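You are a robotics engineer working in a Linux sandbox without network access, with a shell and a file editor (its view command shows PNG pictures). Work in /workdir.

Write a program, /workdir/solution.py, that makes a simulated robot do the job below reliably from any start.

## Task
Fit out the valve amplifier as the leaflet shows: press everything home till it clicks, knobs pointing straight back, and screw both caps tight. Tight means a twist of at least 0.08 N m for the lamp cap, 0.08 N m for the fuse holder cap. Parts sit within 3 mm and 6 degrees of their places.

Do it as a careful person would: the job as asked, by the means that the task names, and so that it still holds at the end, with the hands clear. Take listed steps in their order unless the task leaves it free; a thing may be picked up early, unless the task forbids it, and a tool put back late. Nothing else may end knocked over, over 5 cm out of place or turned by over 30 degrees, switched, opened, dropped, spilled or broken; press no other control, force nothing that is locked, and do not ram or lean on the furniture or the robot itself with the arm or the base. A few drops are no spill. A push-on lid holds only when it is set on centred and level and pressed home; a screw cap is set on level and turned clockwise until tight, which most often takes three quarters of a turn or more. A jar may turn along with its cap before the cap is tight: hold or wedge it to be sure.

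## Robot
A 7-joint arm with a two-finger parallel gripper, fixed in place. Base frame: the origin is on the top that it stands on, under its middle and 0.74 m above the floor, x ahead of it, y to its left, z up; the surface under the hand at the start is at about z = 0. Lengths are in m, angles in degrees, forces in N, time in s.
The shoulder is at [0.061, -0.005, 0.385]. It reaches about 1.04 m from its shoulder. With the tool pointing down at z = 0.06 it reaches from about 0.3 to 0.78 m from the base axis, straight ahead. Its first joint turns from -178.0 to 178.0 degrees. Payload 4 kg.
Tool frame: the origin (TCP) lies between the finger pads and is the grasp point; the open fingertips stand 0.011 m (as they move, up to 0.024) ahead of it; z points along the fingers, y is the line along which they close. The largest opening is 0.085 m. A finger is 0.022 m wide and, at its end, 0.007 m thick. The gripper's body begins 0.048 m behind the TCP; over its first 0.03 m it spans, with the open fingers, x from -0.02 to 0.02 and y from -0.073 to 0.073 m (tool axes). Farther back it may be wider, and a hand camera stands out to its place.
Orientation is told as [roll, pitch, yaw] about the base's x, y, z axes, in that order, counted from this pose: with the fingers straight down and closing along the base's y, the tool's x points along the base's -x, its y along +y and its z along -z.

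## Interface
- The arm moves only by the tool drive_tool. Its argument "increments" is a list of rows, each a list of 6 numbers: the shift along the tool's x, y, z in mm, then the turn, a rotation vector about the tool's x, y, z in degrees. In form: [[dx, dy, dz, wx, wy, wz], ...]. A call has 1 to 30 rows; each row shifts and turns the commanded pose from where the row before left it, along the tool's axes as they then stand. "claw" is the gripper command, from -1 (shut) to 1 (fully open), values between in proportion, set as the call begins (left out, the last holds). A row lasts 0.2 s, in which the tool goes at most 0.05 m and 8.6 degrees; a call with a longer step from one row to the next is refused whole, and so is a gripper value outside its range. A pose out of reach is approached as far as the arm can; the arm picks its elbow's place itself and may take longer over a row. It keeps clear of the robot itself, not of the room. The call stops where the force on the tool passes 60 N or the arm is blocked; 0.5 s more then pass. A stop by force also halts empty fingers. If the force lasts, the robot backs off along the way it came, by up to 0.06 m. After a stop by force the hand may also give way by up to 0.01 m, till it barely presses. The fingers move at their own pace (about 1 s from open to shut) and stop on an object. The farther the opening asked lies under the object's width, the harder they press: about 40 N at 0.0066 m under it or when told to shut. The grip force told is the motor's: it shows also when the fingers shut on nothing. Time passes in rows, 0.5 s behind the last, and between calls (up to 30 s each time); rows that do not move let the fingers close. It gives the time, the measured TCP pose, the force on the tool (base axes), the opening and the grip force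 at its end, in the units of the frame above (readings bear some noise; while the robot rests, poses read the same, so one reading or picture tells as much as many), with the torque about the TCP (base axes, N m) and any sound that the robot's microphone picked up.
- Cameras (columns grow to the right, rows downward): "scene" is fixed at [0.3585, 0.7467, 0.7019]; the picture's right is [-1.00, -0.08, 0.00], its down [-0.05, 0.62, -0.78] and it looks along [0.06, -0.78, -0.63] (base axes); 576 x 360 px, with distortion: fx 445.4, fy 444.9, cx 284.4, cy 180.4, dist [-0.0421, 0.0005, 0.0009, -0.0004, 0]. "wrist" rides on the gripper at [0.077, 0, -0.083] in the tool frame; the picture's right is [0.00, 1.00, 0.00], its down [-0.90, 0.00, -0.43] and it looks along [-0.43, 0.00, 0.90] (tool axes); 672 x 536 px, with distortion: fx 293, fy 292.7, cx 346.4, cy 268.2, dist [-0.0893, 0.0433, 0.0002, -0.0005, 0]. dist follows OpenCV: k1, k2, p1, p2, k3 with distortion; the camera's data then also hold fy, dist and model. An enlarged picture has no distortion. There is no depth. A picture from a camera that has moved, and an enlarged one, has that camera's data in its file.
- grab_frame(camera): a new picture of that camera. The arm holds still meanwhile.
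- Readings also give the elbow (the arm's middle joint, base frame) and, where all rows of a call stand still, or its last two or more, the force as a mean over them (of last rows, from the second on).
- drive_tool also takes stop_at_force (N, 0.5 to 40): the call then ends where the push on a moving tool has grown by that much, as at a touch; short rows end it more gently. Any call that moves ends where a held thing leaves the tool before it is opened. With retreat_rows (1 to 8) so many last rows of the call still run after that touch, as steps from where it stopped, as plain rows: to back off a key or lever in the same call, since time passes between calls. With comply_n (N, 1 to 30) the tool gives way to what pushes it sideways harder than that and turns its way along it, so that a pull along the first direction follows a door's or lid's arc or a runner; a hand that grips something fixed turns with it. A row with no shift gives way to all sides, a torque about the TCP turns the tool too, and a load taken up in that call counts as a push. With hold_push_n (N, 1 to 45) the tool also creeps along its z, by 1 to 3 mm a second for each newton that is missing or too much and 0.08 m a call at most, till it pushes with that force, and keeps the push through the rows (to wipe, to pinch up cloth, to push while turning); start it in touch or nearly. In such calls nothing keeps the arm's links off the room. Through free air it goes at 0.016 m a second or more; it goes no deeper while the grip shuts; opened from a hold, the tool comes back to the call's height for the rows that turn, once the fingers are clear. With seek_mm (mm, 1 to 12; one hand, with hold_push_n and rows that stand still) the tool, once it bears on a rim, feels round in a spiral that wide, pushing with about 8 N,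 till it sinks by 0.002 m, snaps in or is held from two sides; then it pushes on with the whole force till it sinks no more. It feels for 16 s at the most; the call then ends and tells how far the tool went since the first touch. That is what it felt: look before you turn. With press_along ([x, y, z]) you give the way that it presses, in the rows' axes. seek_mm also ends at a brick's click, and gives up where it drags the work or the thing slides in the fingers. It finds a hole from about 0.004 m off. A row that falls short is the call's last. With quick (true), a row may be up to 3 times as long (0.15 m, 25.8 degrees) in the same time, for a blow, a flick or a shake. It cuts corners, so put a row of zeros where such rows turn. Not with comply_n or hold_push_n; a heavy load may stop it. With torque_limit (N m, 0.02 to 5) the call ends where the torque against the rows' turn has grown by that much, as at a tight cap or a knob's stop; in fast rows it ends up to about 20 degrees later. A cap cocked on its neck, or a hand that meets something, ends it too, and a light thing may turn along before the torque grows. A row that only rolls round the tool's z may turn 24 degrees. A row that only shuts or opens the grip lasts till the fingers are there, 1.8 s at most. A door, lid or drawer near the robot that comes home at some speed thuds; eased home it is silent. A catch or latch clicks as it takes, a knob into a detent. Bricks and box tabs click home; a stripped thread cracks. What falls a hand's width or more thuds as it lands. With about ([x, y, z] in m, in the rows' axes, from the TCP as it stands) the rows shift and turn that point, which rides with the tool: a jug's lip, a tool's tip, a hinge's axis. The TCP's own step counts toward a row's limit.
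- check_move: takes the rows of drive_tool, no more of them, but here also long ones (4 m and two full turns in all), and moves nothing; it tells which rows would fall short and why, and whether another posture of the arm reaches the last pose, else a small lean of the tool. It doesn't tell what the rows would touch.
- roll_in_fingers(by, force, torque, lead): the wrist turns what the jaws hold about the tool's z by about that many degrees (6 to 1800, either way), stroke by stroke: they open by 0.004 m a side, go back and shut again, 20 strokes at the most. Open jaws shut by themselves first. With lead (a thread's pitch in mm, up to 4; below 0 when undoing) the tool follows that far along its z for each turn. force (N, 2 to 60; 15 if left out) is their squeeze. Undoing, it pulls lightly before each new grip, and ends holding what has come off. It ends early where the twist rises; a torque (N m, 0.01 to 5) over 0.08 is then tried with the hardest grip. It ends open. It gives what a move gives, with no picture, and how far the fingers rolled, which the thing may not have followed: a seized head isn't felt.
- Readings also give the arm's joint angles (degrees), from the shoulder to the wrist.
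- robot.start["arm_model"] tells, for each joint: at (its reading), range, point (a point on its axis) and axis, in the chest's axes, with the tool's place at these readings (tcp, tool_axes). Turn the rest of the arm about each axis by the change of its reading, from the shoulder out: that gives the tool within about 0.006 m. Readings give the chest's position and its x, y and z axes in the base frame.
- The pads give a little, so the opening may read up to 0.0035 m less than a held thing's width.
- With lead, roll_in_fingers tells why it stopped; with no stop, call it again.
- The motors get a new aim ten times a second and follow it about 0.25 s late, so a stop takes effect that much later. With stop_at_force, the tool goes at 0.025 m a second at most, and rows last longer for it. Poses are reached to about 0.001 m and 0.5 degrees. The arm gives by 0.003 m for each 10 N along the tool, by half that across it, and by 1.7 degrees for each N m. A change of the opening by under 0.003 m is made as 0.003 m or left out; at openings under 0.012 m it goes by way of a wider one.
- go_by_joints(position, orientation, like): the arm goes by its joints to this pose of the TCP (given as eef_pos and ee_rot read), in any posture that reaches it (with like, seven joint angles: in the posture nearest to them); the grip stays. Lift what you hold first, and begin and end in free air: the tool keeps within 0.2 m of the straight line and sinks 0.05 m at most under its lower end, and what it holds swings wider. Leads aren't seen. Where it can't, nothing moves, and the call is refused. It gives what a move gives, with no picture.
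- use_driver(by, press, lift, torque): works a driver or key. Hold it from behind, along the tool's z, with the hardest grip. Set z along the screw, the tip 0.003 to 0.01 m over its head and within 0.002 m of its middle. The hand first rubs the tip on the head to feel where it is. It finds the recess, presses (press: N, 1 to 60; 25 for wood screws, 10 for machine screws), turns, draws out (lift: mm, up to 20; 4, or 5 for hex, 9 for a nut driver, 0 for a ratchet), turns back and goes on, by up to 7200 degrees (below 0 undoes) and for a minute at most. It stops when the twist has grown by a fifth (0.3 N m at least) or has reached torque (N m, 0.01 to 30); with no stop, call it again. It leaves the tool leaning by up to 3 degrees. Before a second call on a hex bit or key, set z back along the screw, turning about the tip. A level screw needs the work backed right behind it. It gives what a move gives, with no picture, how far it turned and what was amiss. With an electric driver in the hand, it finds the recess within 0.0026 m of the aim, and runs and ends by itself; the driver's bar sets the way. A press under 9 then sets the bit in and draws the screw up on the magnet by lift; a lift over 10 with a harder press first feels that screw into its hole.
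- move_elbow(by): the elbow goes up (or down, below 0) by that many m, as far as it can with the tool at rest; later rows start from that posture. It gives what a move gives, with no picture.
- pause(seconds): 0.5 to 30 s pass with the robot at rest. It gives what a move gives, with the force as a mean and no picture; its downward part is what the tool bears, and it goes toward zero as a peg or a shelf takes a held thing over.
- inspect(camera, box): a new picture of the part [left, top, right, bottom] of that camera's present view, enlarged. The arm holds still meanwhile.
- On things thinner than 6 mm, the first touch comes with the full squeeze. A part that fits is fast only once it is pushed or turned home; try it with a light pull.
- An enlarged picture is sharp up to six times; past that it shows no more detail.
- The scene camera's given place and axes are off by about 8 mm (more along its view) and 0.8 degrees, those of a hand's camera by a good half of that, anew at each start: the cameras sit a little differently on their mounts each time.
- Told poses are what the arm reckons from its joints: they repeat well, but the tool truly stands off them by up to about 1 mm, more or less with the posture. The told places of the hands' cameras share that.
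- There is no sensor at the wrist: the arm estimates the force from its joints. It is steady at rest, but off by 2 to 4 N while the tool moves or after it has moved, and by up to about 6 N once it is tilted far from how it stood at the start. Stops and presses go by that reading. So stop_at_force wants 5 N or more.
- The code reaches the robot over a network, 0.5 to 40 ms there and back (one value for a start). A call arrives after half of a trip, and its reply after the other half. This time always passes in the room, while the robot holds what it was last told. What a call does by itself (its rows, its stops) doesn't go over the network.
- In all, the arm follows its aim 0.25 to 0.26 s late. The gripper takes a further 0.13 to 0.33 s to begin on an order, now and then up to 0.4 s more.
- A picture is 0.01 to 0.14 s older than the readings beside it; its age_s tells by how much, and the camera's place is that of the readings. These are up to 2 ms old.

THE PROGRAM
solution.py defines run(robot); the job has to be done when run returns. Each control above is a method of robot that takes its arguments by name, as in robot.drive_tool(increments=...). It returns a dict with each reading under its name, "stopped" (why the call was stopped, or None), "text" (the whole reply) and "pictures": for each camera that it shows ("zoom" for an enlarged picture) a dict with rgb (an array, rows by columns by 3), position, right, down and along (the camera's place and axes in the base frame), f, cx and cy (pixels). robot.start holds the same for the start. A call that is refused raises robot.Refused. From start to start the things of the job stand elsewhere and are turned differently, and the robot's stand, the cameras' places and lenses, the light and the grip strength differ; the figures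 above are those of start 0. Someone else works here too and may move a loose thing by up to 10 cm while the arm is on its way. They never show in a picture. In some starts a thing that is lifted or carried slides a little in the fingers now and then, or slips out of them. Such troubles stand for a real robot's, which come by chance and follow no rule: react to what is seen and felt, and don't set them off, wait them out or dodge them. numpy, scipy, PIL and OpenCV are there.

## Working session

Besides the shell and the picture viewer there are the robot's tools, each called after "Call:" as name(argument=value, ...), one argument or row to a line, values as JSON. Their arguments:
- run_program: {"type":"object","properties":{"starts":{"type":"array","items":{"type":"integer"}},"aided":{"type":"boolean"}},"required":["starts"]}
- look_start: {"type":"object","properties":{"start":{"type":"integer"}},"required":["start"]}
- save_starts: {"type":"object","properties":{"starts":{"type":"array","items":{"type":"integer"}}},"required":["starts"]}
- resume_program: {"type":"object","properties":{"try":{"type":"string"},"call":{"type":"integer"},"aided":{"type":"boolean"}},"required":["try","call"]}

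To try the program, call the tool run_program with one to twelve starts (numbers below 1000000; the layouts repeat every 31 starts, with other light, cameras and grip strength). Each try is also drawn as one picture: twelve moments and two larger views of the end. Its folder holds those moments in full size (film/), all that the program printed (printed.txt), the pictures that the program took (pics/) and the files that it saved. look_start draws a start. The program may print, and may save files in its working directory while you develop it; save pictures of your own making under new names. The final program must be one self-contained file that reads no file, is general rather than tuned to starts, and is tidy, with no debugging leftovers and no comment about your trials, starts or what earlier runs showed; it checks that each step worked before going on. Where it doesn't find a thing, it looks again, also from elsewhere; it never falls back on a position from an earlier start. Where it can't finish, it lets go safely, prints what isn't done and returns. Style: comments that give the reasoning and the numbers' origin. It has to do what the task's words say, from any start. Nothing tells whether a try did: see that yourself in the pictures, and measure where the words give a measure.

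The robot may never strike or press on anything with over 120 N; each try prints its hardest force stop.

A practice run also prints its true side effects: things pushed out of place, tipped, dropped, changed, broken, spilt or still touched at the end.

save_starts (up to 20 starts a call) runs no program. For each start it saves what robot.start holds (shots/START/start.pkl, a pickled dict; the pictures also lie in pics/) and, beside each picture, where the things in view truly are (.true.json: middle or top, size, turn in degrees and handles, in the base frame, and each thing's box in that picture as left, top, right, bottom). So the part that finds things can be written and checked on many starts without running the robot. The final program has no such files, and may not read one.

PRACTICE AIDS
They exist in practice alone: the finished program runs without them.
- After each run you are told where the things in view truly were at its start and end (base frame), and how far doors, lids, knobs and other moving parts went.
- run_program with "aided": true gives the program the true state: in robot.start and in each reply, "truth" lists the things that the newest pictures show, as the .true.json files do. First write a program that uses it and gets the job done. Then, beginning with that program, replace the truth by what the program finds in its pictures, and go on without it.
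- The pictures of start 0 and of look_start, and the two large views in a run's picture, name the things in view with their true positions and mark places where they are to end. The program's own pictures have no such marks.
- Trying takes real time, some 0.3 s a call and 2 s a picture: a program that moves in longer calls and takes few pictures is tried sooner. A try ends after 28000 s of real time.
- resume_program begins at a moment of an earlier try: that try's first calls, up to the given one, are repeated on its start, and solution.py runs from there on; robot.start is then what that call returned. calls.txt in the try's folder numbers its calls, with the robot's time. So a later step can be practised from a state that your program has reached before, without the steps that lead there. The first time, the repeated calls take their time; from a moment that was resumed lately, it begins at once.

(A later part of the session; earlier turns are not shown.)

Call:
run_program(
  starts=[173,172,177,181,180,176,174,179],
  aided=true,
)

```text
start 173: the program ran to its end; ended at 1939 s after 1237 calls; force stops 1, the hardest at 60 N; side effects: none; picture: runs/038_start173/film.png
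truly, at the start (base frame, m): amplifier chassis middle [0.352, -0.043, 0.057], turned -130.0 degrees; preamp valve middle [0.574, 0.251, 0.041], turned -132.0 degrees; valve shield middle [0.273, -0.246, 0.014], turned 47.0 degrees; preamp valve middle [0.534, 0.207, 0.041], turned -132.0 degrees; valve shield middle [0.165, -0.327, 0.039], turned -135.0 degrees; preamp valve middle [0.494, 0.162, 0.041], turned -132.0 degrees; valve shield middle [0.155, -0.389, 0.02], turned -89.0 degrees; power valve middle [0.62, 0.21, 0.05], turned -132.0 degrees; power valve middle [0.58, 0.165, 0.05], turned -132.0 degrees; rectifier valve middle [0.54, 0.121, 0.055], turned -132.0 degrees; amplifier knob middle [0.178, -0.244, 0.017], turned -115.0 degrees; amplifier knob middle [0.134, -0.288, 0.017], turned -170.0 degrees; amplifier knob middle [0.125, -0.35, 0.017], turned -35.0 degrees; amplifier knob middle [0.139, -0.222, 0.017], turned -145.0 degrees; amplifier knob middle [0.095, -0.266, 0.017], turned -105.0 degrees; amplifier knob middle [0.051, -0.31, 0.017], turned 170.0 degrees
truly, at the end (base frame, m): amplifier chassis middle [0.352, -0.043, 0.057], turned -130.0 degrees; valve shield middle [0.376, -0.011, 0.083], turned -11.0 degrees; preamp valve middle [0.376, -0.011, 0.081], turned -122.0 degrees; valve shield middle [0.447, 0.073, 0.083], turned -70.0 degrees; valve shield middle [0.411, 0.031, 0.083], turned -57.0 degrees; power valve middle [0.294, -0.108, 0.094], turned -145.0 degrees; power valve middle [0.334, -0.061, 0.094], turned -160.0 degrees; rectifier valve middle [0.254, -0.156, 0.099], turned 134.0 degrees; amplifier knob middle [0.315, 0.018, 0.064], turned -130.0 degrees; amplifier knob middle [0.399, 0.119, 0.064], turned -129.0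 degrees; amplifier knob middle [0.286, -0.016, 0.064], turned -133.0 degrees; amplifier knob middle [0.343, 0.052, 0.064], turned -129.0 degrees; amplifier knob middle [0.371, 0.086, 0.064], turned -129.0 degrees; amplifier knob middle [0.258, -0.049, 0.064], turned -128.0 degrees; lamp cap middle [0.226, -0.088, 0.073], turned -84.0 degrees; fuse holder cap middle [0.196, -0.124, 0.079], turned 57.0 degrees
lost []
done 19 t1939 cpu123 calls 1237 rss 503 19 troubles 133:the knob cannot be put there as it is he | 169:the knob cannot be put there as it is he | 193:the knob cannot be put there as it is he

start 172: the program ran to its end; ended at 2004 s after 1312 calls; force stops 0; side effects: none; picture: runs/038_start172/film.png
truly, at the start (base frame, m): amplifier chassis middle [0.343, -0.056, 0.057], turned -134.0 degrees; preamp valve middle [0.58, 0.234, 0.041], turned -137.0 degrees; valve shield middle [0.25, -0.33, 0.014], turned -50.0 degrees; preamp valve middle [0.479, 0.204, 0.011], turned 108.0 degrees; valve shield middle [0.185, -0.352, 0.021], turned -101.0 degrees; preamp valve middle [0.531, 0.256, 0.011], turned 69.0 degrees; valve shield middle [0.107, -0.396, 0.022], turned 58.0 degrees; power valve middle [0.622, 0.189, 0.05], turned -137.0 degrees; power valve middle [0.578, 0.148, 0.05], turned -137.0 degrees; rectifier valve middle [0.535, 0.107, 0.055], turned -137.0 degrees; amplifier knob middle [0.177, -0.244, 0.017], turned -115.0 degrees; amplifier knob middle [0.134, -0.288, 0.017], turned -170.0 degrees; amplifier knob middle [0.09, -0.332, 0.017], turned -85.0 degrees; amplifier knob middle [0.139, -0.222, 0.017], turned -145.0 degrees; amplifier knob middle [0.095, -0.266, 0.017], turned -105.0 degrees; amplifier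 knob middle [0.051, -0.31, 0.017], turned 170.0 degrees
truly, at the end (base frame, m): amplifier chassis middle [0.343, -0.056, 0.057], turned -134.0 degrees; mains fuse middle [0.119, -0.137, 0.003], turned -120.0 degrees; valve shield middle [0.37, -0.026, 0.083], turned -147.0 degrees; valve shield middle [0.408, 0.013, 0.083], turned -29.0 degrees; valve shield middle [0.446, 0.053, 0.083], turned 16.0 degrees; power valve middle [0.325, -0.073, 0.094], turned -164.0 degrees; power valve middle [0.282, -0.118, 0.094], turned -149.0 degrees; rectifier valve middle [0.238, -0.163, 0.099], turned 126.0 degrees; amplifier knob middle [0.341, 0.039, 0.064], turned -133.0 degrees; amplifier knob middle [0.331, 0.242, 0.01], turned -180.0 degrees; amplifier knob middle [0.31, 0.007, 0.064], turned -134.0 degrees; amplifier knob middle [0.371, 0.071, 0.064], turned -133.0 degrees; amplifier knob middle [0.402, 0.102, 0.064], turned -135.0 degrees; amplifier knob middle [0.28, -0.024, 0.064], turned -133.0 degrees; lamp cap middle [0.215, -0.092, 0.073], turned -89.0 degrees; fuse holder cap middle [0.182, -0.126, 0.079], turned -89.0 degrees
lost [5]
done 18 t2004 cpu139 calls 1312 rss 479 20 troubles 138:the part slipped out of the fingers | 251:the knob cannot be put there as it is he | 276:the knob cannot be put there as it is he

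start 177: the program ran to its end; ended at 1222 s after 777 calls; force stops 0; side effects: none; picture: runs/038_start177/film.png
truly, at the start (base frame, m): amplifier chassis middle [0.283, 0.174, 0.057], turned -91.0 degrees; preamp valve middle [0.191, 0.543, 0.011], turned 105.0 degrees; valve shield middle [0.361, -0.109, 0.022], turned 171.0 degrees; preamp valve middle [0.238, 0.472, 0.041], turned -90.0 degrees; valve shield middle [0.348, -0.165, 0.039], turned -90.0 degrees; preamp valve middle [0.238, 0.412, 0.041], turned -90.0 degrees; valve shield middle [0.517, -0.195, 0.014], turned -172.0 degrees; power valve middle [0.3, 0.532, 0.05], turned -90.0 degrees; power valve middle [0.3, 0.472, 0.05], turned -90.0 degrees; rectifier valve middle [0.3, 0.412, 0.055], turned -90.0 degrees; amplifier knob middle [0.298, -0.097, 0.017], turned -70.0 degrees; amplifier knob middle [0.298, -0.159, 0.017], turned -125.0 degrees; amplifier knob middle [0.298, -0.221, 0.017], turned -40.0 degrees; amplifier knob middle [0.255, -0.109, 0.017], turned -100.0 degrees; amplifier knob middle [0.255, -0.171, 0.017], turned -60.0 degrees; amplifier knob middle [0.255, -0.233, 0.017], turned -145.0 degrees
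truly, at the end (base frame, m): amplifier chassis middle [0.283, 0.174, 0.057], turned -91.0 degrees; preamp valve middle [0.193, 0.544, 0.01], turned 15.0 degrees; valve shield middle [0.282, 0.269, 0.083], turned 149.0 degrees; valve shield middle [0.282, 0.324, 0.083], turned 115.0 degrees; valve shield middle [0.519, -0.194, 0.014], turned -172.0 degrees; power valve middle [0.28, 0.087, 0.094], turned -106.0 degrees; power valve middle [0.281, 0.149, 0.094], turned -120.0 degrees; rectifier valve middle [0.279, 0.024, 0.099], turned -166.0 degrees; amplifier knob middle [0.215, 0.154, 0.064], turned -90.0 degrees; amplifier knob middle [0.216, 0.33, 0.064], turned -90.0 degrees; amplifier knob middle [0.214, 0.11, 0.064], turned -91.0 degrees; amplifier knob middle [0.215, 0.198, 0.064], turned -90.0 degrees; amplifier knob middle [0.216, 0.286, 0.064], turned -91.0 degrees; amplifier knob middle [0.215, 0.242, 0.064], turned -93.0 degrees; lamp cap middle [0.214, 0.06, 0.073], turned -45.0 degrees; fuse holder cap middle [0.213, 0.013, 0.079], turned -46.0 degrees
lost [12, 15]
done 17 t1222 cpu81 calls 777 rss 482 25 troubles 162:the knob cannot be put there as it is he | 576:the preamp valve cannot be put there as  | 603:the preamp valve cannot be put there as

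start 181: the program ran to its end; ended at 2217 s after 1284 calls; force stops 0; side effects: none; picture: runs/038_start181/film.png
truly, at the start (base frame, m): amplifier chassis middle [0.28, 0.21, 0.057], turned -90.0 degrees; preamp valve middle [0.168, 0.618, 0.01], turned 172.0 degrees; valve shield middle [0.348, -0.05, 0.039], turned -90.0 degrees; preamp valve middle [0.238, 0.522, 0.041], turned -90.0 degrees; valve shield middle [0.368, -0.107, 0.022], turned 86.0 degrees; preamp valve middle [0.196, 0.429, 0.01], turned -160.0 degrees; valve shield middle [0.341, -0.174, 0.022], turned -125.0 degrees; power valve middle [0.306, 0.632, 0.016], turned 31.0 degrees; power valve middle [0.3, 0.522, 0.05], turned -90.0 degrees; rectifier valve middle [0.35, 0.45, 0.015], turned -169.0 degrees; amplifier knob middle [0.298, -0.047, 0.017], turned -70.0 degrees; amplifier knob middle [0.298, -0.109, 0.017], turned -125.0 degrees; amplifier knob middle [0.298, -0.171, 0.017], turned -40.0 degrees; amplifier knob middle [0.255, -0.059, 0.017], turned -100.0 degrees; amplifier knob middle [0.255, -0.121, 0.017], turned -60.0 degrees; amplifier knob middle [0.255, -0.183, 0.017], turned -145.0 degrees
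truly, at the end (base frame, m): amplifier chassis middle [0.28, 0.21, 0.057], turned -90.0 degrees; valve shield middle [0.278, 0.305, 0.083], turned -119.0 degrees; preamp valve middle [0.278, 0.25, 0.081], turned 179.0 degrees; valve shield middle [0.278, 0.36, 0.083], turned 29.0 degrees; power valve middle [0.279, 0.123, 0.094], turned -48.0 degrees; power valve middle [0.278, 0.185, 0.094], turned 165.0 degrees; rectifier valve middle [0.277, 0.06, 0.099], turned 15.0 degrees; amplifier knob middle [0.212, 0.233, 0.064], turned -88.0 degrees; amplifier knob middle [0.212, 0.321, 0.064], turned -90.0 degrees; amplifier knob middle [0.212, 0.145, 0.064], turned -90.0 degrees; amplifier knob middle [0.212, 0.277, 0.064], turned -91.0 degrees; amplifier knob middle [0.212, 0.365, 0.064], turned -89.0 degrees; amplifier knob middle [0.212, 0.189, 0.064], turned -92.0 degrees; lamp cap middle [0.212, 0.095, 0.073], turned -30.0 degrees; fuse holder cap middle [0.212, 0.048, 0.079], turned -45.0 degrees; amplifier leaflet middle [0.523, 0.14, 0.133], turned -96.0 degrees
lost [15]
done 18 t2217 cpu157 calls 1284 rss 550 20 troubles 547:the preamp valve cannot be put there as  | 635:the part slipped out of the fingers | 696:the shield does not go in

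start 180: the program ran to its end; ended at 1685 s after 1026 calls; force stops 0; side effects: none; picture: runs/038_start180/film.png
truly, at the start (base frame, m): amplifier chassis middle [0.425, 0.027, 0.057], turned -138.0 degrees; preamp valve middle [0.659, 0.313, 0.041], turned -133.0 degrees; valve shield middle [0.299, -0.166, 0.021], turned 135.0 degrees; preamp valve middle [0.619, 0.268, 0.041], turned -133.0 degrees; valve shield middle [0.221, -0.278, 0.022], turned 47.0 degrees; preamp valve middle [0.587, 0.321, 0.011], turned 55.0 degrees; valve shield middle [0.179, -0.327, 0.022], turned -155.0 degrees; power valve middle [0.705, 0.271, 0.05], turned -133.0 degrees; power valve middle [0.665, 0.227, 0.05], turned -133.0 degrees; rectifier valve middle [0.624, 0.182, 0.055], turned -133.0 degrees; amplifier knob middle [0.248, -0.173, 0.017], turned -115.0 degrees; amplifier knob middle [0.204, -0.217, 0.017], turned -170.0 degrees; amplifier knob middle [0.161, -0.261, 0.017], turned -85.0 degrees; amplifier knob middle [0.209, -0.151, 0.017], turned -145.0 degrees; amplifier knob middle [0.166, -0.195, 0.017], turned -105.0 degrees; amplifier knob middle [0.122, -0.239, 0.017], turned 170.0 degrees
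truly, at the end (base frame, m): amplifier chassis middle [0.425, 0.026, 0.057], turned -138.0 degrees; preamp valve middle [0.44, 0.219, 0.011], turned -134.0 degrees; valve shield middle [0.454, 0.055, 0.083], turned -63.0 degrees; power valve middle [0.405, 0.011, 0.094], turned -18.0 degrees; power valve middle [0.359, -0.03, 0.094], turned -123.0 degrees; rectifier valve middle [0.313, -0.073, 0.099], turned -152.0 degrees; amplifier knob middle [0.331, 0.033, 0.064], turned -138.0 degrees; amplifier knob middle [0.364, 0.063, 0.064], turned -137.0 degrees; amplifier knob middle [0.429, 0.122, 0.064], turned -138.0 degrees; amplifier knob middle [0.396, 0.092, 0.064], turned -138.0 degrees; amplifier knob middle [0.462, 0.151, 0.064], turned -138.0 degrees; pilot bulb middle [0.145, -0.305, 0.013], turned -151.0 degrees; lamp cap middle [0.294, -0.001, 0.073], turned -93.0 degrees; fuse holder cap middle [0.26, -0.032, 0.079], turned -78.0 degrees; knob board middle [0.187, -0.209, 0.01], turned -135.0 degrees; amplifier leaflet middle [0.563, -0.197, 0.133], turned -138.0 degrees
lost [7, 12]
done 17 t1685 cpu111 calls 1026 rss 455 28 troubles 284:the shield cannot be put there as it is  | 284:the shield cannot be put there as it is  | 284:the shield cannot be put there as it is

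start 176: the program ran to its end; ended at 1611 s after 1001 calls; force stops 0; side effects: none; picture: runs/038_start176/film.png
truly, at the start (base frame, m): amplifier chassis middle [0.28, 0.21, 0.057], turned -90.0 degrees; preamp valve middle [0.238, 0.582, 0.041], turned -90.0 degrees; valve shield middle [0.345, -0.012, 0.022], turned 127.0 degrees; preamp valve middle [0.238, 0.522, 0.041], turned -90.0 degrees; valve shield middle [0.375, -0.101, 0.022], turned -140.0 degrees; preamp valve middle [0.195, 0.43, 0.01], turned -166.0 degrees; valve shield middle [0.348, -0.18, 0.039], turned -90.0 degrees; power valve middle [0.3, 0.582, 0.05], turned -90.0 degrees; power valve middle [0.3, 0.522, 0.05], turned -90.0 degrees; rectifier valve middle [0.3, 0.462, 0.055], turned -90.0 degrees; amplifier knob middle [0.298, -0.047, 0.017], turned -70.0 degrees; amplifier knob middle [0.298, -0.109, 0.017], turned -125.0 degrees; amplifier knob middle [0.308, -0.162, 0.017], turned -174.0 degrees; amplifier knob middle [0.246, -0.066, 0.017], turned -170.0 degrees; amplifier knob middle [0.255, -0.121, 0.017], turned -60.0 degrees; amplifier knob middle [0.255, -0.183, 0.017], turned -145.0 degrees
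truly, at the end (base frame, m): amplifier chassis middle [0.28, 0.21, 0.057], turned -90.0 degrees; valve shield middle [0.278, 0.25, 0.083], turned -166.0 degrees; valve shield middle [0.278, 0.305, 0.083], turned 152.0 degrees; preamp valve middle [0.277, 0.251, 0.081], turned -94.0 degrees; valve shield middle [0.278, 0.36, 0.083], turned -105.0 degrees; power valve middle [0.278, 0.123, 0.094], turned -120.0 degrees; power valve middle [0.278, 0.185, 0.094], turned 60.0 degrees; rectifier valve middle [0.277, 0.06, 0.099], turned -165.0 degrees; amplifier knob middle [0.212, 0.233, 0.064], turned -88.0 degrees; amplifier knob middle [0.212, 0.321, 0.064], turned -89.0 degrees; amplifier knob middle [0.212, 0.189, 0.064], turned -90.0 degrees; amplifier knob middle [0.212, 0.145, 0.064], turned -89.0 degrees; amplifier knob middle [0.212, 0.277, 0.064], turned -89.0 degrees; amplifier knob middle [0.212, 0.365, 0.064], turned -89.0 degrees; lamp cap middle [0.212, 0.095, 0.073], turned -45.0 degrees; fuse holder cap middle [0.212, 0.048, 0.079], turned -45.0 degrees
lost []
done 19 t1610 cpu86 calls 1001 rss 481 6 troubles 572:the preamp valve cannot be put there as  | 630:the preamp valve is not where it should  | 772:the shield has shifted

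start 174: the program ran to its end; ended at 1188 s after 766 calls; force stops 0; side effects: none; picture: runs/038_start174/film.png
truly, at the start (base frame, m): amplifier chassis middle [0.318, -0.02, 0.057], turned -134.0 degrees; preamp valve middle [0.531, 0.276, 0.041], turned -129.0 degrees; valve shield middle [0.175, -0.246, 0.039], turned -135.0 degrees; preamp valve middle [0.493, 0.23, 0.041], turned -129.0 degrees; valve shield middle [0.217, -0.395, 0.014], turned -45.0 degrees; preamp valve middle [0.577, 0.112, 0.01], turned 121.0 degrees; valve shield middle [0.084, -0.338, 0.039], turned -135.0 degrees; power valve middle [0.579, 0.237, 0.05], turned -129.0 degrees; power valve middle [0.541, 0.19, 0.05], turned -129.0 degrees; rectifier valve middle [0.503, 0.144, 0.055], turned -129.0 degrees; amplifier knob middle [0.142, -0.209, 0.017], turned -115.0 degrees; amplifier knob middle [0.098, -0.252, 0.017], turned -170.0 degrees; amplifier knob middle [0.055, -0.296, 0.017], turned -85.0 degrees; amplifier knob middle [0.103, -0.187, 0.017], turned -145.0 degrees; amplifier knob middle [0.059, -0.231, 0.017], turned -105.0 degrees; amplifier knob middle [0.016, -0.274, 0.017], turned 170.0 degrees
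truly, at the end (base frame, m): amplifier chassis middle [0.318, -0.02, 0.057], turned -134.0 degrees; valve shield middle [0.421, 0.089, 0.083], turned -59.0 degrees; valve shield middle [0.345, 0.01, 0.083], turned -165.0 degrees; valve shield middle [0.383, 0.049, 0.083], turned 91.0 degrees; power valve middle [0.3, -0.037, 0.094], turned -165.0 degrees; power valve middle [0.256, -0.081, 0.094], turned -150.0 degrees; rectifier valve middle [0.212, -0.126, 0.099], turned 151.0 degrees; amplifier knob middle [0.224, -0.02, 0.064], turned -131.0 degrees; amplifier knob middle [0.316, 0.075, 0.064], turned -133.0 degrees; amplifier knob middle [0.347, 0.107, 0.064], turned -133.0 degrees; amplifier knob middle [0.286, 0.044, 0.064], turned -133.0 degrees; amplifier knob middle [0.255, 0.012, 0.064], turned -134.0 degrees; amplifier knob middle [0.378, 0.138, 0.064], turned -133.0 degrees; lamp cap middle [0.189, -0.055, 0.073], turned -29.0 degrees; fuse holder cap middle [0.157, -0.089, 0.079], turned -89.0 degrees; knob board middle [0.081, -0.244, 0.01], turned -135.0 degrees
lost []
done 19 t1188 cpu66 calls 766 rss 480 1 troubles 554:the preamp valve cannot be put there as

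start 179: the program ran to its end; ended at 1344 s after 902 calls; force stops 0; side effects: none; picture: runs/038_start179/film.png
truly, at the start (base frame, m): amplifier chassis middle [0.289, 0.226, 0.057], turned -89.0 degrees; preamp valve middle [0.242, 0.587, 0.041], turned -93.0 degrees; valve shield middle [0.348, -0.05, 0.039], turned -90.0 degrees; preamp valve middle [0.239, 0.527, 0.041], turned -93.0 degrees; valve shield middle [0.357, -0.094, 0.022], turned 156.0 degrees; preamp valve middle [0.188, 0.489, 0.011], turned 61.0 degrees; valve shield middle [0.493, -0.102, 0.014], turned 23.0 degrees; power valve middle [0.304, 0.584, 0.05], turned -93.0 degrees; power valve middle [0.301, 0.524, 0.05], turned -93.0 degrees; rectifier valve middle [0.298, 0.464, 0.055], turned -93.0 degrees; amplifier knob middle [0.298, -0.047, 0.017], turned -70.0 degrees; amplifier knob middle [0.298, -0.109, 0.017], turned -125.0 degrees; amplifier knob middle [0.298, -0.171, 0.017], turned -40.0 degrees; amplifier knob middle [0.248, -0.076, 0.017], turned -47.0 degrees; amplifier knob middle [0.255, -0.121, 0.017], turned -60.0 degrees; amplifier knob middle [0.255, -0.183, 0.017], turned -145.0 degrees
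truly, at the end (base frame, m): amplifier chassis middle [0.289, 0.226, 0.057], turned -89.0 degrees; valve shield middle [0.284, 0.376, 0.083], turned -148.0 degrees; valve shield middle [0.286, 0.266, 0.083], turned 151.0 degrees; preamp valve middle [0.286, 0.265, 0.081], turned -14.0 degrees; valve shield middle [0.285, 0.321, 0.083], turned -148.0 degrees; power valve middle [0.288, 0.138, 0.094], turned -119.0 degrees; power valve middle [0.287, 0.201, 0.094], turned -89.0 degrees; rectifier valve middle [0.289, 0.076, 0.099], turned -104.0 degrees; amplifier knob middle [0.221, 0.204, 0.064], turned -90.0 degrees; amplifier knob middle [0.219, 0.335, 0.064], turned -89.0 degrees; amplifier knob middle [0.22, 0.291, 0.064], turned -90.0 degrees; amplifier knob middle [0.222, 0.16, 0.064], turned -89.0 degrees; amplifier knob middle [0.22, 0.248, 0.064], turned -89.0 degrees; amplifier knob middle [0.218, 0.379, 0.064], turned -88.0 degrees; lamp cap middle [0.223, 0.11, 0.073], turned -29.0 degrees; fuse holder cap middle [0.223, 0.063, 0.079], turned -44.0 degrees
lost []
done 19 t1344 cpu78 calls 902 rss 478 5 troubles 299:the fuse does not go in | 334:the fuse does not go in | 368:the fuse does not go in
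```

```bash
cd /workdir; ls; ls runs | tail -20; wc -l src/*.py
```

```text
build.sh
dev
pics
runs
shots
solution.py
src
start0
view
036_start174
036_start175
036_start176
036_start177
037_start173
037_start175
037_start176
037_start177
037_start178
037_start179
037_start180
037_start181
038_start172
038_start173
038_start174
038_start176
038_start177
038_start179
038_start180
038_start181
    12 src/05_head.py
   167 src/10_geometry.py
   129 src/20_robot.py
   139 src/25_pictures.py
   182 src/30_things.py
   171 src/35_parts.py
   256 src/40_vision.py
   119 src/50_arm.py
   100 src/55_bench.py
   307 src/57_finding.py
   150 src/60_motion.py
   375 src/65_grips.py
   253 src/70_survey.py
   361 src/80_handling.py
   141 src/90_job.py
  2862 total
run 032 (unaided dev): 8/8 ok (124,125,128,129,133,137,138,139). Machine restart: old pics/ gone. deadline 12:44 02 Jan
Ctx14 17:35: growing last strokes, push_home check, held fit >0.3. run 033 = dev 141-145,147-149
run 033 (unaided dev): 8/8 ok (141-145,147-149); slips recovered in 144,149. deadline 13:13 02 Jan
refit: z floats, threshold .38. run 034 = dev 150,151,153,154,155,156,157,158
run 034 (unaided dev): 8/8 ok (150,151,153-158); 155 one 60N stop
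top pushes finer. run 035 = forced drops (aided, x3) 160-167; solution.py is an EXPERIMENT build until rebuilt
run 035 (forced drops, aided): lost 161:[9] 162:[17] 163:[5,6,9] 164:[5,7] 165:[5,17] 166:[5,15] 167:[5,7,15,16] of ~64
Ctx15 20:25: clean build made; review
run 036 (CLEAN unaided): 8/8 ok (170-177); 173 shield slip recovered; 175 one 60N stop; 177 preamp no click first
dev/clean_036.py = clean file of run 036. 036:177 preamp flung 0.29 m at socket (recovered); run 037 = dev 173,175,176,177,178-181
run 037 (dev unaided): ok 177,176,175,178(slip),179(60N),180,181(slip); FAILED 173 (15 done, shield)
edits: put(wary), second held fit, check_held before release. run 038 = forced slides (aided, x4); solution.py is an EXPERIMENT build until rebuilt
```

```bash
cd /workdir; cat src/90_job.py
```

```text
# --------------------------------------------------------------------------------------
# The job
# --------------------------------------------------------------------------------------

POINTER_WITHIN = 5.0  # degrees: the task's 6, less the error of measuring


class Job:
    MOST_MOVES = 24  # for one seat, retries included

    def __init__(self, robot):
        self.arm, self.bench = Arm(robot), Bench()
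        self.mover, self.planner = Mover(self.arm, self.bench), Planner(self.bench)
        self.surveyor = Surveyor(self.mover)
        self.handler = Handler(self.surveyor, self.planner)
        self.plans = []  # functions that give the goals for the part in the hand, try by try
        self.done = []

    def run(self):
        self.surveyor.find_chassis()
        self.surveyor.search()
        for seat in SEATS:
            self.fill(seat)
            self.done.append(seat)

    def fill(self, seat):
        """Makes one move after another till the seat's part is in it and fast."""
        trouble, self.planner.failed, self.planner.detours = None, [], 0
        for _ in range(self.MOST_MOVES):
            try:
                if trouble:
                    last, trouble = trouble, None
                    self.recover(last, seat)
                elif self.mover.load:
                    self.unload()
                elif part := self.bench.occupant(seat):
                    if self.fasten(part):
                        return
                else:
                    self.fetch(seat)
            except Trouble as error:
                print(f"{seat.kind.name}: {error}")
                trouble = error
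                if isinstance(error, Dropped):
                    self.mover.load = None
        raise Hopeless(f"gave up on the {seat.kind.name}")

    def recover(self, trouble, seat):
        if not self.mover.load and self.arm.width < 0.06:
            self.mover.rise()
            self.arm.open_to(FULLY_OPEN)
        if self.mover.load:
            self.handler.measure_held()
        if trouble.place is None:
            return
        at_seat = norm((trouble.place - self.bench.place(seat, 0).pos)[:2]) < 0.07
        if at_seat and self.surveyor.missing()[seat.kind] and not self.bench.occupant(seat):
            self.mover.rise()
            self.surveyor.check_seat(seat)
            if self.bench.occupant(seat):
                return
        self.surveyor.search(trouble.place, seat.kind)

    def fetch(self, seat):
        for side in (45, 0, 22):  # each search looks from other sides
            if not self.bench.loose(seat.kind):
                self.surveyor.search(needed=seat.kind, side=side)
        if not self.bench.loose(seat.kind):
            raise Hopeless(f"no {seat.kind.name} is to be seen")
        planner = self.planner
        transfer = planner.choose(seat)
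        if not transfer:
            place = self.bench.loose(seat.kind)[0].middle
            raise Trouble(f"the fingers cannot get at the {seat.kind.name}", place)
        if transfer.goals:
            self.handler.pick(transfer)
            self.plans = [lambda: transfer.goals]
            if transfer.goals[0].seat is seat:  # a second try, wherever the chassis may be by then
                self.plans.append(lambda: planner.seat_goals(seat))
            else:
                planner.detours += 1
        else:
            self.handler.drag(transfer)

    def unload(self):
        """Puts the held part where it was meant to go. If that has failed, the part may have been
        misjudged, so it is put down anywhere and examined afresh."""
        if self.plans:
            self.handler.put(self.plans.pop(0)())
        else:
            held = self.handler.held()
            goals = self.planner.standing_goals(held) + self.planner.lying_goals(held)
            part = self.handler.put(goals, wary=False)
            self.bench.parts.remove(part)
            self.surveyor.examine(part)

    def fasten(self, part):
        """Does the next thing that a seated part needs; tells whether it needs no more."""
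        seat, handler = part.seat, self.handler
        if seat.kind in CAPS:
            if not handler.screw_tight(part):
                raise Trouble("the cap does not get tight")
        elif seat.snug > seat.home and not part.clicked:
            handler.press_on_top(part)
            if not part.clicked:  # it counts as loose again, so it is taken out and set in anew
                part.seat = None
                raise Trouble(f"the {seat.kind.name} does not click", part.middle)
        else:
            return self.check_pointer(part) if seat.kind is KNOB else True
        part.pose = Pose(self.bench.place(seat, seat.home).pos, part.pose.rot)
        if seat.kind is KNOB or not part.clicked:
            self.surveyor.glance(part, shift=0.5, rise=1)
        return seat.kind in CAPS

    def check_pointer(self, part):
        """A knob that points amiss counts as loose again, so that it is pulled off and put on anew."""
        if abs(wrap(self.bench.place(part.seat, 0).yaw - part.pose.yaw)) > POINTER_WITHIN:
            part.seat, part.clicked = None, False
        return part.clicked

    def finish(self):
        """Leaves nothing in the hand, and the hand well clear."""
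        self.plans = []
        for step in (self.unload, self.handler.put_down_here):
            if self.mover.load:
                with contextlib.suppress(Trouble):
                    step()
        with contextlib.suppress(Trouble):
            self.mover.rise(0.25)
        for seat in SEATS:
            if seat not in self.done:
                print(f"not done: the {seat.kind.name} at {seat.at}")


def run(robot):
    job = Job(robot)
    try:
        job.run()
    except (Trouble, Hopeless) as trouble:
        print(trouble)
    job.finish()
```

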